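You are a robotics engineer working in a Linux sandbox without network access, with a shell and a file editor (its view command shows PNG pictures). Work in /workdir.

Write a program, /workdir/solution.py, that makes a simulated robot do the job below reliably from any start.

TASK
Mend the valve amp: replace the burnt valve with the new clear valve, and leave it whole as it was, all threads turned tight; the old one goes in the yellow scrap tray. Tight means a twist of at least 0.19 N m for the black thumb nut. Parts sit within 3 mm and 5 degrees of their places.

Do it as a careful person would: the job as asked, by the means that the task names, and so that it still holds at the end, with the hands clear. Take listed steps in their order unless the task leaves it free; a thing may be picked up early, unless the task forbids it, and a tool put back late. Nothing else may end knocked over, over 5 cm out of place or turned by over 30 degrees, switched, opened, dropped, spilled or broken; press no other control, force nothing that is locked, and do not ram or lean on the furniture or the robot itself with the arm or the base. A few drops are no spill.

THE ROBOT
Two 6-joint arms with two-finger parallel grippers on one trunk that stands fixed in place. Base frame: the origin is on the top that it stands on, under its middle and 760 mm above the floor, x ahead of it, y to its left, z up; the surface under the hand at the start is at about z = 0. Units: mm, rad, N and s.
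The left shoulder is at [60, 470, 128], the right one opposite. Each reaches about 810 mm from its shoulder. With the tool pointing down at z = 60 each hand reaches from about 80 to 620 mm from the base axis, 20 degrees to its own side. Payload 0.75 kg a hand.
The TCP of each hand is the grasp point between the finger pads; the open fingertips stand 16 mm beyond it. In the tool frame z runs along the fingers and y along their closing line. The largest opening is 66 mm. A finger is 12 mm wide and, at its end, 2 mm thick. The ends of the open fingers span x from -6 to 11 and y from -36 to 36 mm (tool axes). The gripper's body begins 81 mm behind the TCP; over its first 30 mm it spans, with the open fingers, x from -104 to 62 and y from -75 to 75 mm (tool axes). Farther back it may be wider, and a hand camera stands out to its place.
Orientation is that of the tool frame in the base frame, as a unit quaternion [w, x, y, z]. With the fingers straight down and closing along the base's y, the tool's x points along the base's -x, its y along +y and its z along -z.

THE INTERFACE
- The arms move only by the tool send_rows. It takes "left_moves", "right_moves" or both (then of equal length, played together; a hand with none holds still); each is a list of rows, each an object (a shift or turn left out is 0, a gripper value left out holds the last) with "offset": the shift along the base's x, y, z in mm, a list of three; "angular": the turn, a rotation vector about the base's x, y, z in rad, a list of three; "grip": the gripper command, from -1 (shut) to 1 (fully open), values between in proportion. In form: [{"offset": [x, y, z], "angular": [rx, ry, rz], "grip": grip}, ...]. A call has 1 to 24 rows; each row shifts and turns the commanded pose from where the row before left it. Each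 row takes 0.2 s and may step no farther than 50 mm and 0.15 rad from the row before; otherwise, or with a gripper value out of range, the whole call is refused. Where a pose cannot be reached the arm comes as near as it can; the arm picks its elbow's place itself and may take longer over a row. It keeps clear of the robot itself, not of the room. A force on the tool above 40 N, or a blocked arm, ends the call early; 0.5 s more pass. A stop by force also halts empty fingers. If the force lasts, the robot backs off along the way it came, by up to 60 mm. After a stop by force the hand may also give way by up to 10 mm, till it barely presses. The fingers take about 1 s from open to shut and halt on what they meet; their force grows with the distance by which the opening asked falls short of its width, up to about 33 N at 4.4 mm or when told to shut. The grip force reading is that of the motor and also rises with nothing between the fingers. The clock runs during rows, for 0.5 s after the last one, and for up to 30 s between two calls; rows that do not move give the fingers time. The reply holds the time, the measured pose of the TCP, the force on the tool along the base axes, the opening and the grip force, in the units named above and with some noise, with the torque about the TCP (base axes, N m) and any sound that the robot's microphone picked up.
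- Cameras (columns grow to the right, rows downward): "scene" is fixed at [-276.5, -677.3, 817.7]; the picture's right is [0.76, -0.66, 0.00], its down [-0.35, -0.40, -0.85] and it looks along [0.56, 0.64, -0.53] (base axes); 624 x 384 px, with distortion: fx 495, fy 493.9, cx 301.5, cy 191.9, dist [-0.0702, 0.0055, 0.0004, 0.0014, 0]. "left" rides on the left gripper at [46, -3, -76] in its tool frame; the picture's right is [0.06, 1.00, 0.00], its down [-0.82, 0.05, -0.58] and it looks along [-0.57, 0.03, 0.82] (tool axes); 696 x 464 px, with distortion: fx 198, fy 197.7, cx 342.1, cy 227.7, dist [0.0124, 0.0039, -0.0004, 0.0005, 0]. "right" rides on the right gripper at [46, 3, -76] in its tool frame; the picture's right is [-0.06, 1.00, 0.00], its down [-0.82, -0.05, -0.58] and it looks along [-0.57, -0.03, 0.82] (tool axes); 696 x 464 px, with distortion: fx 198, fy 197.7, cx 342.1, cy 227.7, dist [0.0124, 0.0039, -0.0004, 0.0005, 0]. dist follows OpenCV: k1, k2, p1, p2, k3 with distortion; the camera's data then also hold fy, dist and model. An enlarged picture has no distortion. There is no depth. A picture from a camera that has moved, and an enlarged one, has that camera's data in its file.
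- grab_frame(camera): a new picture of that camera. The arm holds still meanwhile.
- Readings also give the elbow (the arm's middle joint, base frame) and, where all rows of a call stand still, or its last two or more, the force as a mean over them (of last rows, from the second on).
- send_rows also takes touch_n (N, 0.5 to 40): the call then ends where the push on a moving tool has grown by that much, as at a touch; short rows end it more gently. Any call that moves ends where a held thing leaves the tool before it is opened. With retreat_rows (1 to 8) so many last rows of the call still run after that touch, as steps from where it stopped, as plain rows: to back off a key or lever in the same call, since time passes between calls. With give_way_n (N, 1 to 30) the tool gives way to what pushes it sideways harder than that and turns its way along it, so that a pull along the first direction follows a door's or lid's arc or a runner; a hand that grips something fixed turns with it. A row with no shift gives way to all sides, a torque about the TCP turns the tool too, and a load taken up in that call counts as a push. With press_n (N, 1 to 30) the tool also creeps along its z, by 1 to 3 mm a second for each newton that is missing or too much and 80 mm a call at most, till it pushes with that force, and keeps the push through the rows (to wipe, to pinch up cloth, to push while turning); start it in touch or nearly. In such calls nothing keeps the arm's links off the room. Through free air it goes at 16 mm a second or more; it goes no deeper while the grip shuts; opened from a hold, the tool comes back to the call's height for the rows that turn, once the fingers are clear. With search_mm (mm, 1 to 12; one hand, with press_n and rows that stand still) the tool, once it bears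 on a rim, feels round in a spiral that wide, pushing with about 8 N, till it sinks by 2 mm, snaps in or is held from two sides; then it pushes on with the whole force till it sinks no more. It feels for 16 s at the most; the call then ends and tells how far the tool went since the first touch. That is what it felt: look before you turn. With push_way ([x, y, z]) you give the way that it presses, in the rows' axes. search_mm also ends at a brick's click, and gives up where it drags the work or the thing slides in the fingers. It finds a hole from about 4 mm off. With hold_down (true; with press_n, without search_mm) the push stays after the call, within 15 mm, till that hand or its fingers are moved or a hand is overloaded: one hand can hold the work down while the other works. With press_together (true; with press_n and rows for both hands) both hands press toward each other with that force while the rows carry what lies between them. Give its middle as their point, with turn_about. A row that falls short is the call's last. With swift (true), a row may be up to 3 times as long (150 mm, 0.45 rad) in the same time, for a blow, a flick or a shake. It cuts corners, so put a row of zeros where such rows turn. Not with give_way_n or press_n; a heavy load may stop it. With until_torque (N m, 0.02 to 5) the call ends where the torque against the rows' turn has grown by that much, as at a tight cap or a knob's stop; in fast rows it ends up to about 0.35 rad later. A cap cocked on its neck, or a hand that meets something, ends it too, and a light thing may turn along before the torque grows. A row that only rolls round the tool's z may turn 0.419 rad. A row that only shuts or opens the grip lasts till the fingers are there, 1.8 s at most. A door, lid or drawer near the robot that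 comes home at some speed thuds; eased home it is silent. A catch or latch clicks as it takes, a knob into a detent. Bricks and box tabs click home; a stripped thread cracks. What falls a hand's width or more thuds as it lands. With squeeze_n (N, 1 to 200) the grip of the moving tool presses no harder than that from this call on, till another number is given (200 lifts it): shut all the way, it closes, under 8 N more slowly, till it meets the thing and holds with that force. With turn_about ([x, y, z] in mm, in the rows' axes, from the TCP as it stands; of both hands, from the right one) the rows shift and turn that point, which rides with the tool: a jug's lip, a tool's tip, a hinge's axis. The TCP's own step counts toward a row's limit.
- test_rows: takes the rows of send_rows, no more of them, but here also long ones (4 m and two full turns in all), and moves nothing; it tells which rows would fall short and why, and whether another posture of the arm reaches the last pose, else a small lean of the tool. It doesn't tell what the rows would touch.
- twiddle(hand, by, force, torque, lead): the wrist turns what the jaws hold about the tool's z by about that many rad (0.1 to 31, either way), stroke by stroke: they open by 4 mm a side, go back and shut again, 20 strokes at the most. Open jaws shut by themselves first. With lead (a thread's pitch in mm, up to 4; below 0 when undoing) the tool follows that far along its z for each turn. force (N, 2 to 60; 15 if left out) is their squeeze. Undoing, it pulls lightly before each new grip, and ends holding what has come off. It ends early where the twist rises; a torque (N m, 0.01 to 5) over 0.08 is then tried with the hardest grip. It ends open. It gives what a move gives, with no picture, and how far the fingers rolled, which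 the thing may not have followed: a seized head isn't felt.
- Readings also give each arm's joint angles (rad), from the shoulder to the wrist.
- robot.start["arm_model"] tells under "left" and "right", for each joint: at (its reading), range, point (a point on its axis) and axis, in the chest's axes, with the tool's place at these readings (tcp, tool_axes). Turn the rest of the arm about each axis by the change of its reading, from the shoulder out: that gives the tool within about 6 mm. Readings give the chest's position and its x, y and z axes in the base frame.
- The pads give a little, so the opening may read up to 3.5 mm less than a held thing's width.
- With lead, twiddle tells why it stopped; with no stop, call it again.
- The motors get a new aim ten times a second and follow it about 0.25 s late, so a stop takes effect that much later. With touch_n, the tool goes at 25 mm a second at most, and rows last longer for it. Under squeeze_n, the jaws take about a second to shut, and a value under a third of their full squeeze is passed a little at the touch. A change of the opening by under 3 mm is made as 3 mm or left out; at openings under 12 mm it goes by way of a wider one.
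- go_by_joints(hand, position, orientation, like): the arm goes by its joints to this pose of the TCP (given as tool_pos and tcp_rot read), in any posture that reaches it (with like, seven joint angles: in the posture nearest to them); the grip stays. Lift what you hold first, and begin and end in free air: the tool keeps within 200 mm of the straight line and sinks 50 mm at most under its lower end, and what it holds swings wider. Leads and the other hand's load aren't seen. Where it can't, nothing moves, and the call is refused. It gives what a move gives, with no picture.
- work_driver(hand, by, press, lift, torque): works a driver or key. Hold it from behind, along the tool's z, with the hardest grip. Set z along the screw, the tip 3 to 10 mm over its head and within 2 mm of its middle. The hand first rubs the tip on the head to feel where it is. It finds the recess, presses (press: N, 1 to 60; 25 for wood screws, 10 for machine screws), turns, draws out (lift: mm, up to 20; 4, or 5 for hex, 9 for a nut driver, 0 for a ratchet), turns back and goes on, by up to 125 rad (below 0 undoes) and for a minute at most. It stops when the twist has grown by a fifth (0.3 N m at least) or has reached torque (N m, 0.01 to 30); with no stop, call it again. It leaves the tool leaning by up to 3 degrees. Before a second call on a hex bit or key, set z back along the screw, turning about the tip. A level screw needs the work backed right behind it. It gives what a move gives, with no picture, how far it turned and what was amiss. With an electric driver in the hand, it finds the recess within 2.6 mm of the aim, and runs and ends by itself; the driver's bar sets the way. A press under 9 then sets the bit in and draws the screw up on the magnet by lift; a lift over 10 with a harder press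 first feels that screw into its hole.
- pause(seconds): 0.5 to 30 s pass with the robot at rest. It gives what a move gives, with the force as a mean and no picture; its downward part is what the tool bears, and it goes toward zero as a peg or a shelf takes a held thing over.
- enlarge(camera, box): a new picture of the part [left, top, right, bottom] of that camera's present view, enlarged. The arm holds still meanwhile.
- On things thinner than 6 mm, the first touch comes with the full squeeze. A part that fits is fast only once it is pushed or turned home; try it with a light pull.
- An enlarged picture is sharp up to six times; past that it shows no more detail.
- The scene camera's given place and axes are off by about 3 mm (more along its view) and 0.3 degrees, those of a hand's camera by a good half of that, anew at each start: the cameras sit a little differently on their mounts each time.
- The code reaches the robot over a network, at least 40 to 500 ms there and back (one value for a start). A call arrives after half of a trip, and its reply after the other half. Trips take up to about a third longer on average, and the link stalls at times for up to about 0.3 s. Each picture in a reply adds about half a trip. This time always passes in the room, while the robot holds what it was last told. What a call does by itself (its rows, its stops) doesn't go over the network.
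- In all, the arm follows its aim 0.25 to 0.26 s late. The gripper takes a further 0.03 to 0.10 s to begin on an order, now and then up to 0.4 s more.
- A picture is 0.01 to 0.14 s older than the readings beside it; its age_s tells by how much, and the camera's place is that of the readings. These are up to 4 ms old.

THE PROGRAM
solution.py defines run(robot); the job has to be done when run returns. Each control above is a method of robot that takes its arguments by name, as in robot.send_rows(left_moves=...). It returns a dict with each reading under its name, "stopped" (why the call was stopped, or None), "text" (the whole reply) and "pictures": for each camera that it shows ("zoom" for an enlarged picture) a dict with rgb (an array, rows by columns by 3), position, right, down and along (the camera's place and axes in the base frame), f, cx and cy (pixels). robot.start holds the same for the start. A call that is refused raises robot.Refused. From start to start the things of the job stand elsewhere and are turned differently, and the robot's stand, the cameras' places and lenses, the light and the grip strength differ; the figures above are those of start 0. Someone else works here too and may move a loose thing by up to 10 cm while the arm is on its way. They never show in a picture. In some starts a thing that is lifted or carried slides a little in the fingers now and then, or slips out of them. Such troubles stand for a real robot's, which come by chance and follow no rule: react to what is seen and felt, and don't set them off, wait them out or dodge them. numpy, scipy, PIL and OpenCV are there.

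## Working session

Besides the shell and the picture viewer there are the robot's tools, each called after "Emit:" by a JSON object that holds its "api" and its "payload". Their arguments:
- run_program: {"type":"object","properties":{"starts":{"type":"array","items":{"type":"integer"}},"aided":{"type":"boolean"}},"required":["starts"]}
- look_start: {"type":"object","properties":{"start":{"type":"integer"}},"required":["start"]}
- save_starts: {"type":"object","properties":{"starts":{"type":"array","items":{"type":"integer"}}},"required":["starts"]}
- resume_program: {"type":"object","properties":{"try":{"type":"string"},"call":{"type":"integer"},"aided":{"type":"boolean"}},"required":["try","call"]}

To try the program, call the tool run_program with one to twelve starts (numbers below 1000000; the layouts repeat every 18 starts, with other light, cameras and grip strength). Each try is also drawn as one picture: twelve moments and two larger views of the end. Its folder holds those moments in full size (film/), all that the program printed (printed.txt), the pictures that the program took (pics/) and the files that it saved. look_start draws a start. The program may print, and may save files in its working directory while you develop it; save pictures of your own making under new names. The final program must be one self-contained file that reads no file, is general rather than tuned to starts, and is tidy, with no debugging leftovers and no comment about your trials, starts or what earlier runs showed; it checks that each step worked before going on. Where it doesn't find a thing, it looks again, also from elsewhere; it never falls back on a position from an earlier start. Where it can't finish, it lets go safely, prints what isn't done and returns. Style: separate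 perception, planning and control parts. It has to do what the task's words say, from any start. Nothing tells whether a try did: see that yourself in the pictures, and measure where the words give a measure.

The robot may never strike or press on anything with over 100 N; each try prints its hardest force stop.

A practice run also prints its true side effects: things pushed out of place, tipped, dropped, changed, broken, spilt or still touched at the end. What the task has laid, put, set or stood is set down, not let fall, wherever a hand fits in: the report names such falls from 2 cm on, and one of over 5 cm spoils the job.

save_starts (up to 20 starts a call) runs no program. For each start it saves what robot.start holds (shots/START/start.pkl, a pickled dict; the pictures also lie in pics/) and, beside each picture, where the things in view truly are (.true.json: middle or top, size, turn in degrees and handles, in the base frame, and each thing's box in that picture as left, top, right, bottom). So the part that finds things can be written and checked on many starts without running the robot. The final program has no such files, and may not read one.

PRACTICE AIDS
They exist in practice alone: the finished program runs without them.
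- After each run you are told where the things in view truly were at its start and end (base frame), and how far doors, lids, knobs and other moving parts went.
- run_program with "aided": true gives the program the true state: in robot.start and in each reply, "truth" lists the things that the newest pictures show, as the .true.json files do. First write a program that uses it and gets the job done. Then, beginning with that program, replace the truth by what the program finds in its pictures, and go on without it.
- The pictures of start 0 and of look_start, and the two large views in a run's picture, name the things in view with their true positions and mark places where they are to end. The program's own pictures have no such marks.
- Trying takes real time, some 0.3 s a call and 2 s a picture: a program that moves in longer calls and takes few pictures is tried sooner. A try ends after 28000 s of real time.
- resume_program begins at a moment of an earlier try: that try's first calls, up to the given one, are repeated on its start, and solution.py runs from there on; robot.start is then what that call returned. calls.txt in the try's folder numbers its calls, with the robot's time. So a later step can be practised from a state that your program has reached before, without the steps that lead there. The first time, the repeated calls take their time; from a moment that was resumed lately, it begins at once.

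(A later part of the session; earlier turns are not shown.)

View /workdir/v/scenes0.png

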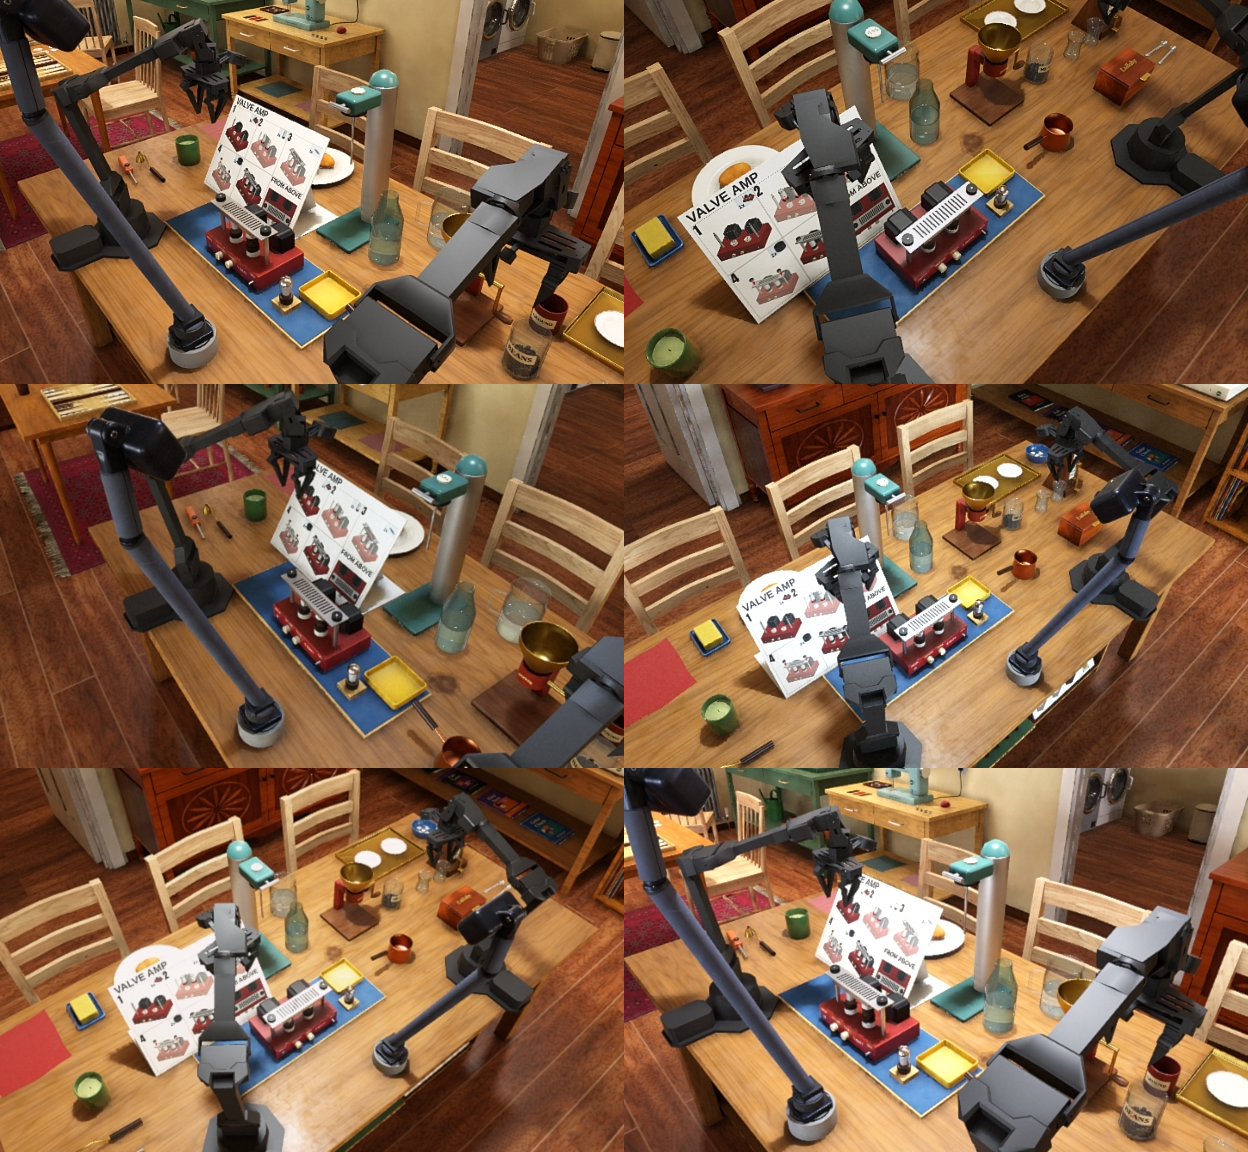

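View /workdir/v/scenes1.png

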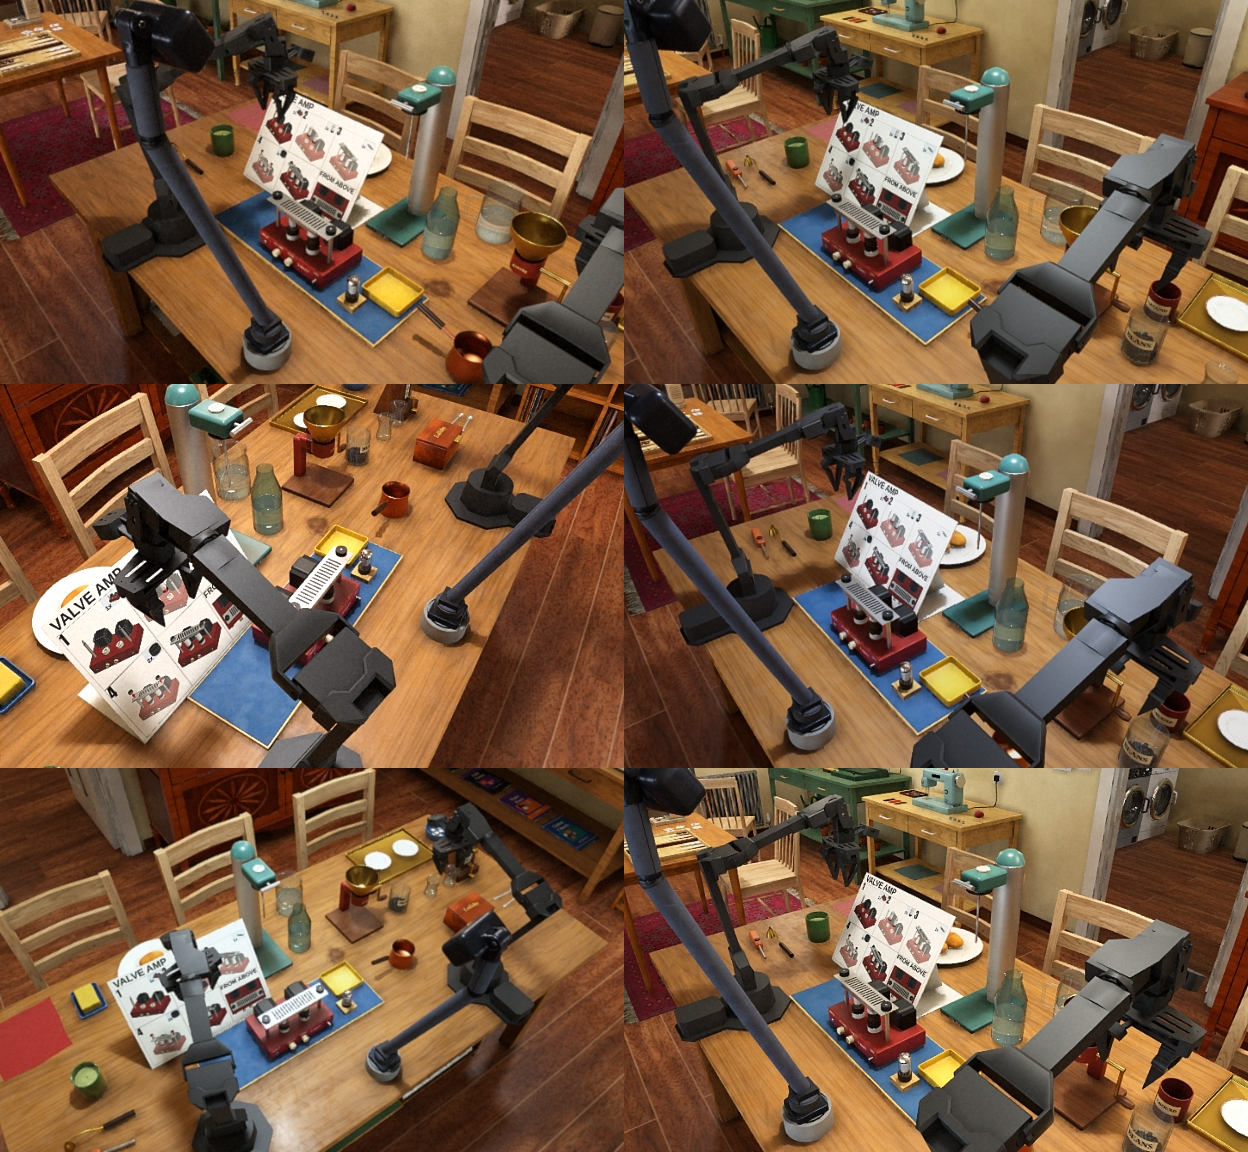

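View /workdir/v/scenes2.png

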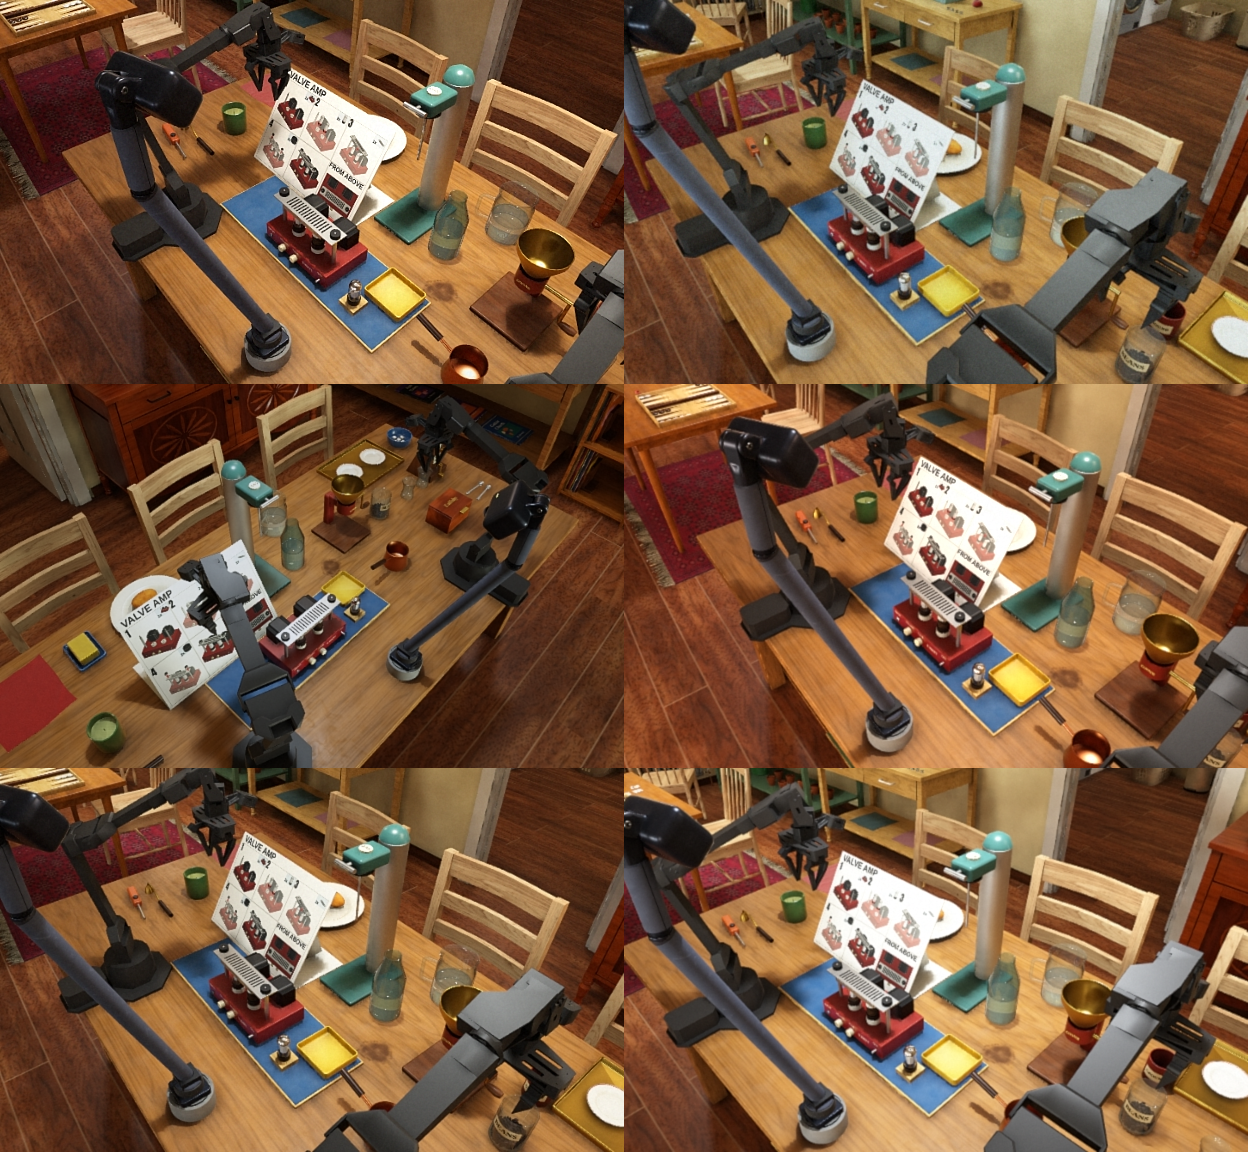

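```bash
cd /workdir; cat > solution.py <<'EOF'
import numpy as np
from PIL import Image
def run(robot):
    def save(r,name,cam='zoom'):
        p=r['pictures'][cam]
        Image.fromarray(p['rgb']).save(name+'.png')
        print(name,{k:(v if k!='rgb' else v.shape) for k,v in p.items()})
    r=robot.enlarge(camera='scene',box=[225,65,385,225]); save(r,'leaflet')
    print(r['text'])
    r=robot.enlarge(camera='scene',box=[250,180,400,320]); save(r,'amp')
    r=robot.enlarge(camera='scene',box=[325,260,430,330]); save(r,'spare')
    r=robot.enlarge(camera='scene',box=[235,70,315,150]); save(r,'l1')
    r=robot.enlarge(camera='scene',box=[300,90,380,170]); save(r,'l2')
    r=robot.enlarge(camera='scene',box=[245,125,325,205]); save(r,'l3')
    r=robot.enlarge(camera='scene',box=[300,150,380,230]); save(r,'l4')
    r=robot.send_rows(left_moves=[{'offset':[-10,0,0]}]*4)
    print(r['text'], r['pictures'].keys(), r.keys())
    print([a for a in dir(robot) if not a.startswith('_')])
EOF
```

```text
(no output)
```

Emit:
{"api": "run_program", "payload": {"starts": [12], "aided": true}}

```text
start 12: the program ran to its end; ended at 5 s after 8 calls; force stops 0; side effects: none; picture: runs/002_start12/film.png
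truly, at the start (base frame, mm): red valve amp middle [258.0, 150.0, 88.0], turned -90.0 degrees; steel valve guard middle [240.0, 150.0, 146.0], turned -90.0 degrees; clear valve middle [240.0, 186.0, 103.0], turned -90.0 degrees; clear valve middle [220.0, -35.0, 54.0], turned -90.0 degrees; black thumb nut middle [240.0, 242.0, 158.0], turned -90.0 degrees; black thumb nut middle [240.0, 58.0, 158.0], turned -90.0 degrees; burnt valve middle [240.0, 114.0, 103.0], turned -90.0 degrees; amp scrap top [309.0, -82.0, 15.0], turned -90.0 degrees; valve amp leaflet middle [464.0, 356.0, 133.0], turned -90.0 degrees; music box lid middle [268.0, -630.0, 80.0], turned to -0.0 degrees (shut 0.0, open 100.0); coffee mill crank middle [490.0, -383.0, 101.0], turned to 0.0 degrees (shut 0.0, open 360.0); coffee bean jar middle [470.0, -470.0, 50.0], turned -90.0 degrees; music box crank middle [280.0, -657.0, 40.0], turned to 0.0 degrees (shut 0.0, open 360.0); music box middle [270.0, -630.0, 38.0], turned -90.0 degrees; coffee pot middle [270.0, -263.0, 45.0], turned 90.0 degrees; tea glass middle [450.0, -620.0, 43.0], turned 90.0 degrees
truly, at the end (base frame, mm): red valve amp middle [258.0, 150.0, 88.0], turned -90.0 degrees; steel valve guard middle [240.0, 150.0, 146.0], turned -90.0 degrees; clear valve middle [240.0, 186.0, 103.0], turned -90.0 degrees; clear valve middle [220.0, -35.0, 54.0], turned -90.0 degrees; black thumb nut middle [240.0, 242.0, 158.0], turned -90.0 degrees; black thumb nut middle [240.0, 58.0, 158.0], turned -90.0 degrees; burnt valve middle [240.0, 114.0, 103.0], turned -90.0 degrees; amp scrap top [309.0, -82.0, 15.0], turned -90.0 degrees; music box lid middle [268.0, -630.0, 80.0], turned to -0.0 degrees (shut 0.0, open 100.0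); valve amp leaflet middle [464.0, 356.0, 133.0], turned -90.0 degrees; coffee mill crank middle [490.0, -383.0, 101.0], turned to 0.0 degrees (shut 0.0, open 360.0); coffee bean jar middle [470.0, -470.0, 50.0], turned -90.0 degrees; music box crank middle [280.0, -657.0, 40.0], turned to 0.0 degrees (shut 0.0, open 360.0); music box middle [270.0, -630.0, 38.0], turned -90.0 degrees; coffee pot middle [270.0, -263.0, 45.0], turned 90.0 degrees; tea glass middle [450.0, -620.0, 43.0], turned 90.0 degrees
truly, parts that move: music box lid turns from 0 (shut) to 100 (open) degrees: -0 at the start, -0 to -0 on the way, -0 at the end; coffee mill crank turns from 0 (shut) to 360 (open) degrees: 0 at the start, 0 to 0 on the way, 0 at the end; music box crank turns from 0 (shut) to 360 (open) degrees: 0 at the start, 0 to 0 on the way, 0 at the end
on': array([-300.6, -474.1,  981.6]), 'right': array([ 0.771 , -0.6368,  0.    ]), 'down': array([-0.4332, -0.5245, -0.733 ]), 'along': array([ 0.4668,  0.5652, -0.6802]), 'f': 2652.0, 'cx': -98.2, 'cy': -366.4, 'age_s': 0.097, 'rgb': (382, 624, 3)}
l1 {'position': array([-300.6, -474.1,  981.6]), 'right': array([ 0.771 , -0.6368,  0.    ]), 'down': array([-0.4332, -0.5245, -0.733 ]), 'along': array([ 0.4668,  0.5652, -0.6802]), 'f': 2337.9, 'cx': 438.1, 'cy': 580.5, 'age_s': 0.099, 'rgb': (382, 624, 3)}
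l2 {'position': array([-300.6, -474.1,  981.6]), 'right': array([ 0.771 , -0.6368,  0.    ]), 'down': array([-0.4332, -0.5245, -0.733 ]), 'along': array([ 0.4668,  0.5652, -0.6802]), 'f': 2342.9, 'cx': 129.1, 'cy': 485.7, 'age_s': 0.095, 'rgb': (382, 624, 3)}
l3 {'position': array([-300.6, -474.1,  981.6]), 'right': array([ 0.771 , -0.6368,  0.    ]), 'down': array([-0.4332, -0.5245, -0.733 ]), 'along': array([ 0.4668,  0.5652, -0.6802]), 'f': 2352.9, 'cx': 390.7, 'cy': 319.5, 'age_s': 0.114, 'rgb': (382, 624, 3)}
l4 {'position': array([-300.6, -474.1,  981.6]), 'right': array([ 0.771 , -0.6368,  0.    ]), 'down': array([-0.4332, -0.5245, -0.733 ]), 'along': array([ 0.4668,  0.5652, -0.6802]), 'f': 2355.4, 'cx': 128.3, 'cy': 200.0, 'age_s': 0.106, 'rgb': (382, 624, 3)}
t: 5.2
left_tool_pos: [304.4, 434.3, 320.3]
left_tcp_rot: [-0.006, 0.0, 1.0, 0.0]
left_wrist_force: [3.0, 0.2, 3.0]
left_torque: [0.0, -0.09, -0.04]
left_opening: 66.1
left_grip_force: 0.2
left_joint angles: [0.145, -0.318, 0.0, 1.59, 0.002, 1.881, 0.143]
left_elbow: [23.0, 475.1, 432.0]
right_tool_pos: [299.9, -469.8, 323.6]
right_tcp_rot: [-0.01, -0.003, 1.0, 0.001]
right_wrist_force: [-0.6, 0.2, -0.9]
right_torque: [-0.02, -0.06, -0.05]
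right_opening: 66.1
right_grip_force: 0.0
right_joint angles: [0.0, -0.333, 0.0, 1.592, 0.002, 1.902, -0.005]
right_elbow: [17.9, -470.1, 430.9]
left joints allow a turn about the tool's z of: [3.142, -2.793]
chest position: [0.1, -0.1, 127.9]
chest axes: [[1.0, 0.0, 0.0], [0.0, 1.0, 0.0], [0.0, 0.0, 1.0]] dict_keys([]) dict_keys(['stopped', 'text', 't', 'left_tool_pos', 'left_tcp_rot', 'left_wrist_force', 'left_torque', 'left_opening', 'left_grip_force', 'left_joint angles', 'left_elbow', 'right_tool_pos', 'right_tcp_rot', 'right_wrist_force', 'right_torque', 'right_opening', 'right_grip_force', 'right_joint angles', 'right_elbow', "left joints allow a turn about the tool's z of", 'chest position', 'chest axes', 'truth', 'pictures'])
['Refused', 'start']
```

```bash
cd /workdir; ls -R runs/002_start12; cat runs/002_start12/calls.txt; python3 -c "
from PIL import Image
W=Image.new('RGB',(624*2,382*3))
for i,n in enumerate(['l1','l2','l3','l4','amp','spare']):
    W.paste(Image.open(f'runs/002_start12/{n}.png'),((i%2)*624,(i//2)*382))
W.save('v/a.png')
"
```

```text
runs/002_start12:
amp.png
calls.txt
film
film.png
l1.png
l2.png
l3.png
l4.png
leaflet.png
pics
printed.txt
solution.py
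spare.png

runs/002_start12/film:
00_0s.png
01_0s.png
02_0s.png
03_5s.png
04_5s.png
05_5s.png
06_5s.png
07_5s.png
08_5s.png
09_5s.png
10_5s.png
11_5s.png

runs/002_start12/pics:
000_left.json
000_left.png
000_right.json
000_right.png
000_scene.json
000_scene.png
001_zoom.json
001_zoom.png
002_zoom.json
002_zoom.png
003_zoom.json
003_zoom.png
004_zoom.json
004_zoom.png
005_zoom.json
005_zoom.png
006_zoom.json
006_zoom.png
007_zoom.json
007_zoom.png
1 0.2 s enlarge
2 0.7 s enlarge
3 1.2 s enlarge
4 1.8 s enlarge
5 2.3 s enlarge
6 2.8 s enlarge
7 3.4 s enlarge
8 5.2 s send_rows
```

View /workdir/v/a.png

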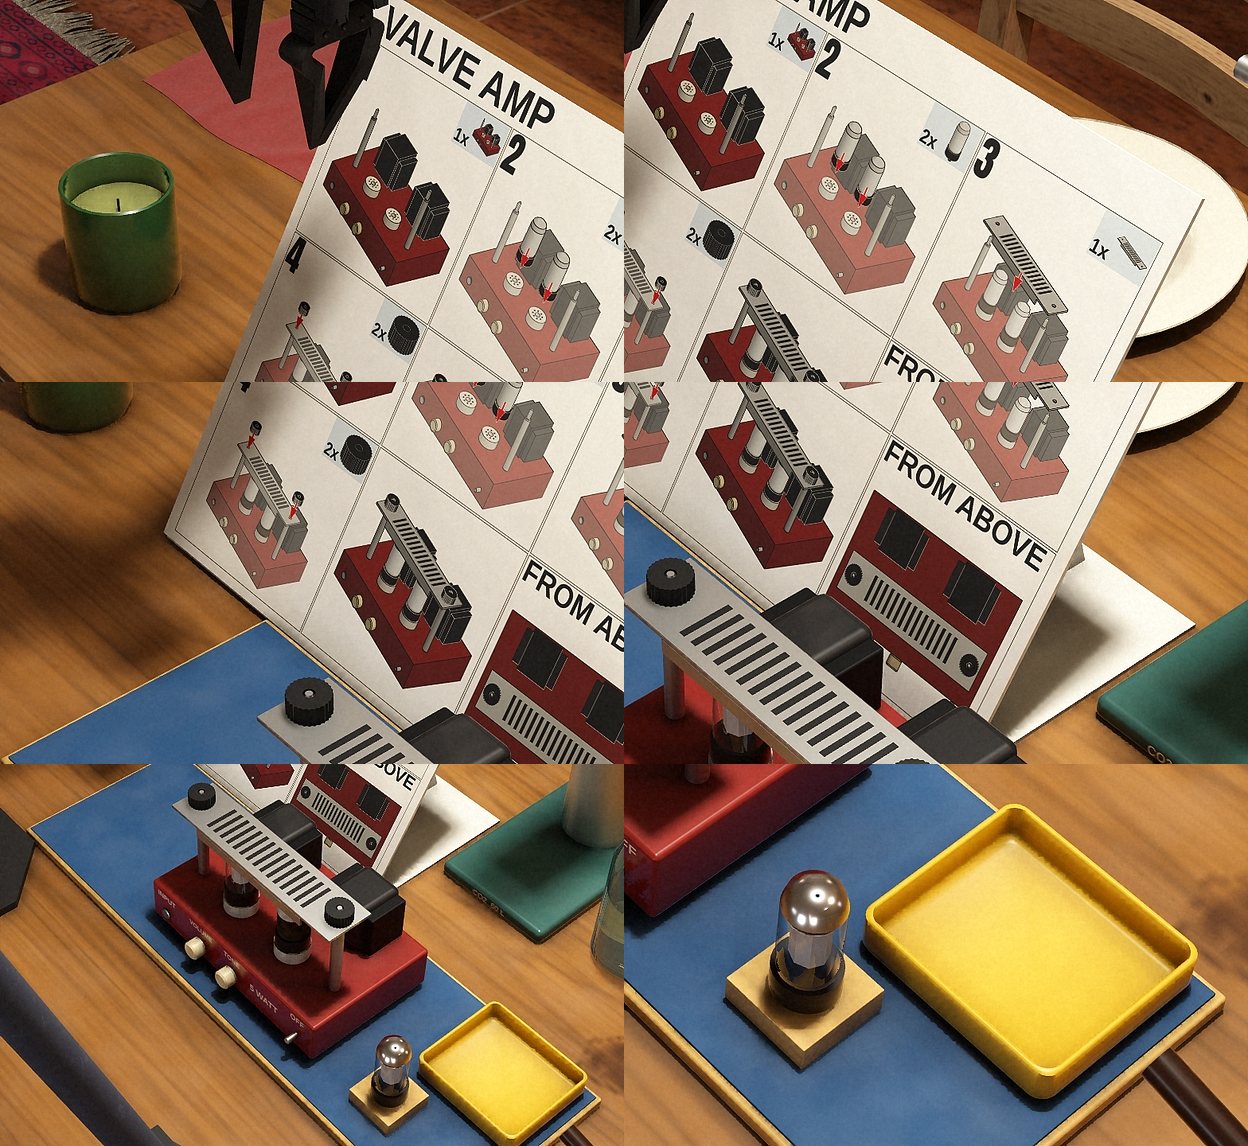

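```bash
mkdir -p /workdir/dev; cd /workdir; cat > dev/lib0.py <<'EOF'
import numpy as np, pickle, json
from scipy.spatial.transform import Rotation as Rot
from PIL import Image
np.set_printoptions(precision=2,suppress=True,linewidth=160)
def q2R(q): return Rot.from_quat([q[1],q[2],q[3],q[0]]).as_matrix()
def rv(R): return Rot.from_matrix(R).as_rotvec()
def ex(v): return Rot.from_rotvec(v).as_matrix()
def down(yaw,pitch=0.0): return ex([0,0,np.radians(yaw)])@ex([0,-np.radians(pitch),0])@np.diag([-1.,1,-1])
LOG=[]
class Arm:
    def __init__(s,robot,side):
        s.robot=robot; s.side=side; s.take(robot.start); s.cp=s.p.copy(); s.cR=s.R.copy()
    def take(s,r):
        s.r=r; s.p=np.array(r[s.side+'_tool_pos'],float); s.R=q2R(r[s.side+'_tcp_rot'])
        s.f=np.array(r[s.side+'_wrist_force']); s.tq=np.array(r[s.side+'_torque']); s.q=np.array(r[s.side+'_joint angles']); s.op=r[s.side+'_opening']
        return r
    def rows(s,rows,**k):
        r=s.robot.send_rows(**{s.side+'_moves':rows},**k)
        for w in rows:
            s.cp=s.cp+np.array(w.get('offset',[0,0,0])); s.cR=ex(w.get('angular',[0,0,0]))@s.cR
        return s.take(r)
    def shift(s,d,w=(0,0,0),step=25,**k):
        d=np.array(d,float); w=np.array(w,float)
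        n=int(max(1,np.ceil(np.linalg.norm(d)/step),np.ceil(np.linalg.norm(w)/0.12)))
        left=n
        while left>0:
            m=min(24,left); left-=m
            r=s.rows([{'offset':(d/n).tolist(),'angular':(w/n).tolist()}]*m,**k)
            if r['stopped']: print('STOPPED',r['stopped']); break
        return r
    def go(s,p,R,**k):
        return s.shift(np.array(p)-s.cp,rv(R@s.cR.T),**k)
    def show(s,tag=''):
        print(tag,'t',s.r['t'],'p',s.p,'p-cmd',s.p-s.cp,'rot-cmd',np.degrees(rv(s.R@s.cR.T)),'f',s.f,'tq',s.tq,'op',s.op,s.r[s.side+'_grip_force'],'q',np.round(s.q,3).tolist())
    def snap(s,name,box=None,cam=None):
        cam=cam or s.side
        r=s.robot.grab_frame(camera=cam) if box is None else s.robot.enlarge(camera=cam,box=[int(b) for b in box])
        s.take(r)
        p=r['pictures'][cam if box is None else 'zoom']
        Image.fromarray(p['rgb']).save(name+'.png')
        LOG.append(dict(name=name,cam={k:v for k,v in p.items() if k!='rgb'},read={k:v for k,v in r.items() if k not in('pictures','text')}))
        pickle.dump(LOG,open('log.pkl','wb'))
        return p
EOF
cat > dev/e1.py <<'EOF'
def run(robot):
    L=Arm(robot,'left'); L.show('start')
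    L.go([280,330,330],down(0)); L.show('go')
    for i in range(2): L.rows([{}]*2); L.show('zero')
    for i in range(8): L.shift([1,0,0]); L.show('+1x')
    for i in range(8): L.shift([-1,0,0]); L.show('-1x')
    for i in range(6): L.shift([0,1,0]); L.show('+1y')
    for i in range(6): L.shift([0,-1,0]); L.show('-1y')
    for i in range(6): L.shift([0,0,1]); L.show('+1z')
    for i in range(6): L.shift([0,0,-1]); L.show('-1z')
    L.go([240,150,260],down(0)); L.show('A'); L.snap('A')
    L.snap('Az',[174,0,522,232])
    L.go([240,242,200],down(0)); L.show('B'); L.snap('B'); L.snap('Bz',[255,110,429,226])
    L.go([240,150,220],down(-90)); L.show('C'); L.snap('C')
    L.go([220,-35,200],down(-90)); L.show('D'); L.snap('D')
    L.go([220,-35,130],down(-90)); L.show('E'); L.snap('E'); L.snap('Ez',[255,90,429,206])
    L.go([220,-35,260],down(-90))
    L.go([150,150,260],down(0))
    L.go([150,150,170],down(0,15)); L.show('F'); L.snap('F'); L.snap('Fz',[174,90,522,322])
EOF
cat dev/lib0.py dev/e1.py > solution.py
```

```text
(no output)
```

Emit:
{"api": "run_program", "payload": {"starts": [0], "aided": true}}

```text
start 0: the program crashed; ended at 45 s after 45 calls; force stops 0; side effects: none; picture: runs/003_start0/film.png
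truly, at the start (base frame, mm): red valve amp middle [258.0, 150.0, 88.0], turned -90.0 degrees; steel valve guard middle [240.0, 150.0, 146.0], turned -90.0 degrees; clear valve middle [240.0, 186.0, 103.0], turned -90.0 degrees; clear valve middle [220.0, -35.0, 54.0], turned -90.0 degrees; black thumb nut middle [240.0, 242.0, 158.0], turned -90.0 degrees; black thumb nut middle [240.0, 58.0, 158.0], turned -90.0 degrees; burnt valve middle [240.0, 114.0, 103.0], turned -90.0 degrees; amp scrap top [309.0, -82.0, 15.0], turned -90.0 degrees; music box lid middle [268.0, -630.0, 80.0], turned to -0.0 degrees (shut 0.0, open 100.0); coffee mill crank middle [490.0, -383.0, 101.0], turned to 0.0 degrees (shut 0.0, open 360.0); valve amp leaflet middle [464.0, 356.0, 133.0], turned -90.0 degrees; coffee bean jar middle [470.0, -470.0, 50.0], turned -90.0 degrees; music box crank middle [280.0, -657.0, 40.0], turned to 0.0 degrees (shut 0.0, open 360.0); music box middle [270.0, -630.0, 38.0], turned -90.0 degrees; coffee pot middle [270.0, -263.0, 45.0], turned 90.0 degrees; tea glass middle [450.0, -620.0, 43.0], turned 90.0 degrees
truly, at the end (base frame, mm): red valve amp middle [258.0, 150.0, 88.0], turned -90.0 degrees; steel valve guard middle [240.0, 150.0, 146.0], turned -90.0 degrees; clear valve middle [240.0, 186.0, 103.0], turned -90.0 degrees; clear valve middle [220.0, -35.0, 54.0], turned -90.0 degrees; black thumb nut middle [240.0, 242.0, 158.0], turned -90.0 degrees; black thumb nut middle [240.0, 58.0, 158.0], turned -90.0 degrees; burnt valve middle [240.0, 114.0, 103.0], turned -90.0 degrees; amp scrap top [309.0, -82.0, 15.0], turned -90.0 degrees; repair work board middle [265.0, 150.0, 13.0], turned -90.0 degrees; music box lid middle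 [268.0, -630.0, 80.0], turned to -0.0 degrees (shut 0.0, open 100.0); coffee mill crank middle [490.0, -383.0, 101.0], turned to 0.0 degrees (shut 0.0, open 360.0); soda stand head middle [530.0, 70.0, 385.0], slid to 0.0 (shut 0.0, open 150.0); coffee bean jar middle [470.0, -470.0, 50.0], turned -90.0 degrees; soda siphon stand gas button middle [530.0, 70.0, 411.0], slid to -0.0 (shut 0.0, open 6.0); music box crank middle [280.0, -657.0, 40.0], turned to 0.0 degrees (shut 0.0, open 360.0); music box middle [270.0, -630.0, 38.0], turned -90.0 degrees
truly, parts that move: music box lid turns from 0 (shut) to 100 (open) degrees: -0 at the start, -0 to -0 on the way, -0 at the end; coffee mill crank turns from 0 (shut) to 360 (open) degrees: 0 at the start, 0 to 0 on the way, 0 at the end; music box crank turns from 0 (shut) to 360 (open) degrees: 0 at the start, 0 to 0 on the way, 0 at the end; soda stand head slides from 0 (shut) to 150 (open) mm: 0 at the start, 0 to 0 on the way, 0 at the end; soda siphon stand gas button slides from 0 (shut) to 6 (open) mm: -0 at the start, -0 to -0 on the way, -0 at the end
7 331.7 331.6] p-cmd [-0.3  1.7 -2.4] rot-cmd [-0.    0.11 -0.11] f [-2.8  1.9 -4.6] tq [-0.05 -0.06 -0.04] op 66.1 0.1 q [0.56, -0.272, 0.0, 1.51, 0.002, 1.908, 0.56]
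+1z t 35.5 p [279.3 331.7 332.7] p-cmd [-0.7  1.7 -2.3] rot-cmd [-0.    0.11 -0.11] f [-2.6  1.9 -3.9] tq [ 0.   -0.11  0.02] op 66.1 0.0 q [0.56, -0.272, 0.0, 1.506, 0.002, 1.911, 0.56]
+1z t 36.5 p [278.9 332.2 333.5] p-cmd [-1.1  2.2 -2.5] rot-cmd [-0.    0.11 -0.11] f [-2.4  1.7 -3.6] tq [-0.05 -0.04 -0.05] op 66.1 0.0 q [0.56, -0.272, 0.0, 1.503, 0.002, 1.915, 0.56]
-1z t 37.4 p [278.9 332.2 333.5] p-cmd [-1.1  2.2 -1.5] rot-cmd [-0.    0.11 -0.11] f [-2.4  1.5 -3.9] tq [-0.03 -0.07  0.  ] op 66.1 0.1 q [0.56, -0.272, 0.0, 1.503, 0.002, 1.915, 0.56]
-1z t 38.4 p [279.  332.1 333.5] p-cmd [-1.   2.1 -0.5] rot-cmd [-0.    0.11 -0.11] f [-1.8  2.9 -1.8] tq [0.04 0.03 0.  ] op 66.1 0.0 q [0.56, -0.272, 0.0, 1.503, 0.002, 1.915, 0.56]
-1z t 39.4 p [279.7 331.8 333.4] p-cmd [-0.3  1.8  0.4] rot-cmd [-0.11 -0.   -0.11] f [-0.9  1.1 -0.6] tq [ 0.08  0.06 -0.06] op 66.1 0.0 q [0.56, -0.272, 0.0, 1.503, 0.002, 1.911, 0.56]
-1z t 40.3 p [280.1 331.2 333.4] p-cmd [0.1 1.2 1.4] rot-cmd [-0.23 -0.23 -0.11] f [0.2 0.9 2.2] tq [ 0.05  0.08 -0.04] op 66.1 0.1 q [0.562, -0.272, 0.0, 1.503, 0.002, 1.908, 0.56]
-1z t 41.3 p [280.6 330.9 333.1] p-cmd [0.6 0.9 2.1] rot-cmd [-0.23 -0.34 -0.11] f [ 1.  -1.3  3.3] tq [ 0.04  0.06 -0.01] op 66.1 0.1 q [0.562, -0.272, 0.0, 1.503, 0.002, 1.904, 0.56]
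-1z t 42.2 p [280.9 330.5 330.4] p-cmd [0.9 0.5 0.4] rot-cmd [-0.11 -0.11 -0.11] f [ 2. -2.  4.] tq [0.02 0.06 0.02] op 66.1 0.1 q [0.562, -0.272, 0.0, 1.513, 0.002, 1.897, 0.56]
A t 44.6 p [238.  153.8 256. ] p-cmd [-2.   3.8 -4. ] rot-cmd [ 0.69  0.11 -0.34] f [-1.6  3.1 -3.3] tq [ 0.03  0.1  -0.03] op 66.1 0.1 q [1.059, 0.023, 0.0, 1.45, -0.003, 1.679, 1.054]
Traceback (most recent call last):
  File "solution.py", line 54, in run
    L.go([240,150,260],down(0)); L.show('A'); L.snap('A')
                                              ~~~~~~^^^^^
  File "solution.py", line 38, in snap
    s.take(r)
    ~~~~~~^^^
  File "solution.py", line 14, in take
    s.r=r; s.p=np.array(r[s.side+'_tool_pos'],float); s.R=q2R(r[s.side+'_tcp_rot'])
                        ~^^^^^^^^^^^^^^^^^^^^
KeyError: 'left_tool_pos'
```

```bash
cd /workdir; cut -c1-200 runs/003_start0/printed.txt | head -45
```

```text
start t 0.0 p [268.8 322.1 352.1] p-cmd [0. 0. 0.] rot-cmd [0. 0. 0.] f [0.1 0.1 0. ] tq [-0.02  0.   -0.01] op 66.1 0.0 q [0.618, -0.248, 0.0, 1.412, 0.0, 1.997, 0.616]
go t 1.2 p [281.4 328.1 330.2] p-cmd [ 1.4 -1.9  0.2] rot-cmd [ 0.34  0.23 -0.34] f [ 3.  -3.5  2.7] tq [0.02 0.05 0.07] op 66.1 0.1 q [0.572, -0.26, 0.0, 1.503, -0.002, 1.906, 0.565]
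zero t 2.4 p [281.3 328.8 330.1] p-cmd [ 1.3 -1.2  0.1] rot-cmd [-0.    0.11 -0.34] f [ 2.5 -2.3  3. ] tq [ 0.09 -0.01  0.05] op 66.1 0.1 q [0.567, -0.265, 0.0, 1.508, 0.002, 1.901, 0.564]
zero t 3.5 p [281.3 328.8 330.1] p-cmd [ 1.3 -1.2  0.1] rot-cmd [-0.    0.11 -0.23] f [ 3.5 -2.7  3.3] tq [0.03 0.04 0.04] op 66.1 0.1 q [0.567, -0.265, 0.0, 1.508, 0.002, 1.901, 0.564]
+1x t 4.5 p [281.5 328.6 330. ] p-cmd [ 0.5 -1.4  0. ] rot-cmd [-0.    0.11 -0.23] f [ 2.9 -2.9  3.1] tq [0.08 0.05 0.03] op 66.1 0.0 q [0.567, -0.265, 0.0, 1.508, 0.002, 1.901, 0.564]
+1x t 5.5 p [281.9 329.1 330. ] p-cmd [-0.1 -0.9  0. ] rot-cmd [-0.    0.11 -0.23] f [ 0.2 -1.   0. ] tq [ 0.01 -0.03  0.06] op 66.1 0.0 q [0.564, -0.265, 0.0, 1.508, 0.002, 1.901, 0.56]
+1x t 6.5 p [282.2 329.8 330. ] p-cmd [-0.8 -0.2  0. ] rot-cmd [-0.    0.11 -0.23] f [-2.3  0.2 -1.6] tq [ 0.02 -0.02  0.09] op 66.1 0.0 q [0.562, -0.265, 0.0, 1.508, 0.002, 1.901, 0.557]
+1x t 7.4 p [282.2 329.8 330. ] p-cmd [-1.8 -0.2  0. ] rot-cmd [-0.    0.11 -0.23] f [-2.4  1.4 -1.4] tq [-0.02  0.    0.06] op 66.1 0.0 q [0.562, -0.265, 0.0, 1.508, 0.002, 1.901, 0.557]
+1x t 8.4 p [283.2 330.1 329.8] p-cmd [-1.8  0.1 -0.2] rot-cmd [-0.    0.11 -0.23] f [-1.8  0.9 -2.6] tq [0.07 0.01 0.05] op 66.1 0.0 q [0.559, -0.264, 0.0, 1.508, 0.002, 1.899, 0.555]
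+1x t 9.3 p [283.3 330.  329.7] p-cmd [-2.7  0.  -0.3] rot-cmd [-0.    0.11 -0.23] f [-2.5  0.4 -1.8] tq [0.08 0.02 0.02] op 66.1 0.1 q [0.559, -0.264, 0.0, 1.508, 0.002, 1.899, 0.555]
+1x t 10.3 p [284.4 330.  328.4] p-cmd [-2.6  0.  -1.6] rot-cmd [ 0.11  0.23 -0.23] f [-2.9  0.9 -3.5] tq [-0.01 -0.02  0.07] op 66.1 0.0 q [0.557, -0.258, 0.0, 1.508, 0.002, 1.897, 0.553]
+1x t 11.3 p [285.5 330.  328.2] p-cmd [-2.5  0.  -1.8] rot-cmd [ 0.11  0.34 -0.34] f [-2.6  1.6 -3.7] tq [0.03 0.   0.06] op 66.1 0.1 q [0.555, -0.255, 0.0, 1.506, 0.002, 1.897, 0.55]
-1x t 12.3 p [285.6 330.1 328.1] p-cmd [-1.4  0.1 -1.9] rot-cmd [ 0.11  0.34 -0.34] f [-1.7  0.5 -2. ] tq [ 0.03 -0.03  0.02] op 66.1 0.0 q [0.553, -0.255, 0.0, 1.504, 0.002, 1.897, 0.55]
-1x t 13.2 p [285.6 330.1 328.1] p-cmd [-0.4  0.1 -1.9] rot-cmd [ 0.11  0.34 -0.34] f [-1.5  1.5 -2.4] tq [0.05 0.03 0.01] op 66.1 0.0 q [0.553, -0.255, 0.0, 1.504, 0.002, 1.897, 0.55]
-1x t 14.2 p [285.6 330.1 328.1] p-cmd [ 0.6  0.1 -1.9] rot-cmd [ 0.11  0.34 -0.34] f [-0.3  0.3 -0.9] tq [ 0.01  0.   -0.04] op 66.1 0.1 q [0.553, -0.255, 0.0, 1.504, 0.002, 1.897, 0.55]
-1x t 15.2 p [285.6 330.1 328.1] p-cmd [ 1.6  0.1 -1.9] rot-cmd [ 0.11  0.34 -0.11] f [ 0.3 -0.1  0.1] tq [ 0.05 -0.03 -0.05] op 66.1 0.0 q [0.553, -0.255, 0.0, 1.504, 0.002, 1.897, 0.552]
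-1x t 16.2 p [285.6 330.1 328.2] p-cmd [ 2.6  0.1 -1.8] rot-cmd [ 0.11  0.34 -0.11] f [ 1.8 -0.7  1.2] tq [ 0.04  0.01 -0.04] op 66.1 0.1 q [0.553, -0.255, 0.0, 1.504, 0.002, 1.897, 0.552]
-1x t 17.1 p [284.6 330.9 329.7] p-cmd [ 2.6  0.9 -0.3] rot-cmd [-0.11 -0.   -0.11] f [ 3.6 -2.   2.6] tq [ 0.   -0.06 -0.04] op 66.1 0.1 q [0.553, -0.262, 0.0, 1.506, 0.002, 1.897, 0.552]
-1x t 18.1 p [283.1 331.4 330.5] p-cmd [2.1 1.4 0.5] rot-cmd [-0.11 -0.11 -0.11] f [ 3.1 -1.2  2. ] tq [ 0.   -0.06 -0.03] op 66.1 0.1 q [0.555, -0.267, 0.0, 1.508, 0.002, 1.899, 0.553]
-1x t 19.1 p [281.7 331.3 329.9] p-cmd [ 1.7  1.3 -0.1] rot-cmd [-0.11 -0.   -0.11] f [ 3.9 -1.6  3.1] tq [ 0.04  0.   -0.04] op 66.1 0.0 q [0.559, -0.269, 0.0, 1.511, 0.002, 1.899, 0.557]
+1y t 20.1 p [281.4 331.6 329.8] p-cmd [ 1.4  0.6 -0.2] rot-cmd [-0.11 -0.   -0.11] f [ 3.2 -0.9  2.3] tq [ 0.01 -0.01 -0.04] op 66.1 0.1 q [0.559, -0.272, 0.0, 1.515, 0.002, 1.899, 0.557]
+1y t 21.0 p [280.9 331.9 329.7] p-cmd [ 0.9 -0.1 -0.3] rot-cmd [-0.11 -0.   -0.11] f [ 2.3 -1.   3.1] tq [0.06 0.   0.01] op 66.1 0.0 q [0.559, -0.274, 0.0, 1.517, 0.002, 1.899, 0.557]
+1y t 22.0 p [280.9 331.9 329.7] p-cmd [ 0.9 -1.1 -0.3] rot-cmd [-0.11 -0.   -0.11] f [ 2.3 -2.5  3.4] tq [ 0.02 -0.01  0.  ] op 66.1 0.0 q [0.559, -0.274, 0.0, 1.517, 0.002, 1.899, 0.557]
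+1y t 22.9 p [280.5 332.2 329.8] p-cmd [ 0.5 -1.8 -0.2] rot-cmd [-0.11 -0.   -0.23] f [ 2.  -1.7  2. ] tq [-0.01 -0.04  0.04] op 66.1 0.0 q [0.557, -0.274, 0.0, 1.518, 0.002, 1.899, 0.553]
+1y t 23.9 p [280.6 332.5 329.9] p-cmd [ 0.6 -2.5 -0.1] rot-cmd [-0.11 -0.   -0.23] f [ 2.9 -2.2  1. ] tq [ 0.03 -0.08  0.04] op 66.1 0.0 q [0.555, -0.274, 0.0, 1.518, 0.002, 1.899, 0.552]
+1y t 24.9 p [279.9 333.4 330.7] p-cmd [-0.1 -2.6  0.7] rot-cmd [-0.11 -0.11 -0.23] f [ 1.9 -1.9  2.9] tq [ 0.02 -0.05  0.05] op 66.1 0.1 q [0.553, -0.278, 0.0, 1.518, 0.002, 1.901, 0.55]
-1y t 25.8 p [279.9 333.3 330.7] p-cmd [-0.1 -1.7  0.7] rot-cmd [-0.11 -0.11 -0.23] f [ 1.6 -1.5  2.1] tq [-0.05  0.01  0.03] op 66.1 0.1 q [0.553, -0.278, 0.0, 1.518, 0.002, 1.901, 0.55]
-1y t 26.8 p [280.3 333.5 329.9] p-cmd [ 0.3 -0.5 -0.1] rot-cmd [-0.11 -0.   -0.23] f [ 2.6 -1.2  3.2] tq [ 0.06  0.03 -0.02] op 66.1 0.1 q [0.553, -0.278, 0.0, 1.52, 0.002, 1.899, 0.55]
-1y t 27.8 p [280.3 333.5 329.8] p-cmd [ 0.3  0.5 -0.2] rot-cmd [-0.11 -0.   -0.23] f [ 2.7 -1.2  2.9] tq [0.06 0.03 0.05] op 66.1 0.0 q [0.553, -0.278, 0.0, 1.52, 0.002, 1.899, 0.55]
-1y t 28.7 p [280.3 333.5 329.8] p-cmd [ 0.3  1.5 -0.2] rot-cmd [-0.11 -0.   -0.23] f [1.9 0.1 1.4] tq [ 0.03  0.01 -0.02] op 66.1 0.0 q [0.553, -0.278, 0.0, 1.52, 0.002, 1.899, 0.55]
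-1y t 29.7 p [280.2 333.4 329.8] p-cmd [ 0.2  2.4 -0.2] rot-cmd [-0.11 -0.   -0.11] f [0.5 1.3 0.4] tq [ 0.05  0.01 -0.02] op 66.1 0.0 q [0.555, -0.278, 0.0, 1.52, 0.002, 1.899, 0.553]
-1y t 30.7 p [279.9 333.  329.7] p-cmd [-0.1  3.  -0.3] rot-cmd [-0.    0.11  0.  ] f [-1.9  2.6 -2.7] tq [-0.02 -0.04 -0.03] op 66.1 0.0 q [0.557, -0.278, 0.0, 1.52, 0.002, 1.899, 0.555]
+1z t 31.6 p [279.6 332.7 329.5] p-cmd [-0.4  2.7 -1.5] rot-cmd [-0.    0.11 -0.11] f [-2.2  1.2 -3.7] tq [-0.03 -0.08 -0.02] op 66.1 0.0 q [0.559, -0.276, 0.0, 1.52, 0.002, 1.901, 0.557]
+1z t 32.6 p [279.8 332.4 330.6] p-cmd [-0.2  2.4 -1.4] rot-cmd [-0.    0.11 -0.11] f [-2.5  1.5 -4.2] tq [-0.03 -0.03 -0.01] op 66.1 0.0 q [0.559, -0.274, 0.0, 1.515, 0.002, 1.904, 0.557]
+1z t 33.6 p [279.5 332.2 330.6] p-cmd [-0.5  2.2 -2.4] rot-cmd [-0.    0.11 -0.11] f [-2.6  0.5 -3.6] tq [-0.02 -0.05 -0.03] op 66.1 0.1 q [0.559, -0.274, 0.0, 1.515, 0.002, 1.904, 0.559]
+1z t 34.5 p [279.7 331.7 331.6] p-cmd [-0.3  1.7 -2.4] rot-cmd [-0.    0.11 -0.11] f [-2.8  1.9 -4.6] tq [-0.05 -0.06 -0.04] op 66.1 0.1 q [0.56, -0.272, 0.0, 1.51, 0.002, 1.908, 0.56]
+1z t 35.5 p [279.3 331.7 332.7] p-cmd [-0.7  1.7 -2.3] rot-cmd [-0.    0.11 -0.11] f [-2.6  1.9 -3.9] tq [ 0.   -0.11  0.02] op 66.1 0.0 q [0.56, -0.272, 0.0, 1.506, 0.002, 1.911, 0.56]
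+1z t 36.5 p [278.9 332.2 333.5] p-cmd [-1.1  2.2 -2.5] rot-cmd [-0.    0.11 -0.11] f [-2.4  1.7 -3.6] tq [-0.05 -0.04 -0.05] op 66.1 0.0 q [0.56, -0.272, 0.0, 1.503, 0.002, 1.915, 0.56]
-1z t 37.4 p [278.9 332.2 333.5] p-cmd [-1.1  2.2 -1.5] rot-cmd [-0.    0.11 -0.11] f [-2.4  1.5 -3.9] tq [-0.03 -0.07  0.  ] op 66.1 0.1 q [0.56, -0.272, 0.0, 1.503, 0.002, 1.915, 0.56]
-1z t 38.4 p [279.  332.1 333.5] p-cmd [-1.   2.1 -0.5] rot-cmd [-0.    0.11 -0.11] f [-1.8  2.9 -1.8] tq [0.04 0.03 0.  ] op 66.1 0.0 q [0.56, -0.272, 0.0, 1.503, 0.002, 1.915, 0.56]
-1z t 39.4 p [279.7 331.8 333.4] p-cmd [-0.3  1.8  0.4] rot-cmd [-0.11 -0.   -0.11] f [-0.9  1.1 -0.6] tq [ 0.08  0.06 -0.06] op 66.1 0.0 q [0.56, -0.272, 0.0, 1.503, 0.002, 1.911, 0.56]
-1z t 40.3 p [280.1 331.2 333.4] p-cmd [0.1 1.2 1.4] rot-cmd [-0.23 -0.23 -0.11] f [0.2 0.9 2.2] tq [ 0.05  0.08 -0.04] op 66.1 0.1 q [0.562, -0.272, 0.0, 1.503, 0.002, 1.908, 0.56]
-1z t 41.3 p [280.6 330.9 333.1] p-cmd [0.6 0.9 2.1] rot-cmd [-0.23 -0.34 -0.11] f [ 1.  -1.3  3.3] tq [ 0.04  0.06 -0.01] op 66.1 0.1 q [0.562, -0.272, 0.0, 1.503, 0.002, 1.904, 0.56]
-1z t 42.2 p [280.9 330.5 330.4] p-cmd [0.9 0.5 0.4] rot-cmd [-0.11 -0.11 -0.11] f [ 2. -2.  4.] tq [0.02 0.06 0.02] op 66.1 0.1 q [0.562, -0.272, 0.0, 1.513, 0.002, 1.897, 0.56]
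A t 44.6 p [238.  153.8 256. ] p-cmd [-2.   3.8 -4. ] rot-cmd [ 0.69  0.11 -0.34] f [-1.6  3.1 -3.3] tq [ 0.03  0.1  -0.03] op 66.1 0.1 q [1.059, 0.023, 0.0, 1.45, -0.003, 1.679, 1.054]
```

```bash
cd /workdir; python3 - <<'EOF'
s=open('dev/lib0.py').read()
s=s.replace("""        s.take(r)
        p=r['pictures']""","""        if name=='A': print(r.keys(), r['text'])
        p=r['pictures']""").replace("for k,v in r.items() if k not in('pictures','text')}","for k,v in s.r.items() if k not in('pictures','text')},truth=r.get('truth')")
open('dev/lib0.py','w').write(s)
s=open('dev/e1.py').read()
s='\n'.join(l for l in s.split('\n') if 'for i in' not in l)
open('dev/e1.py','w').write(s)
EOF
cat dev/lib0.py dev/e1.py > solution.py
```

```text
(no output)
```

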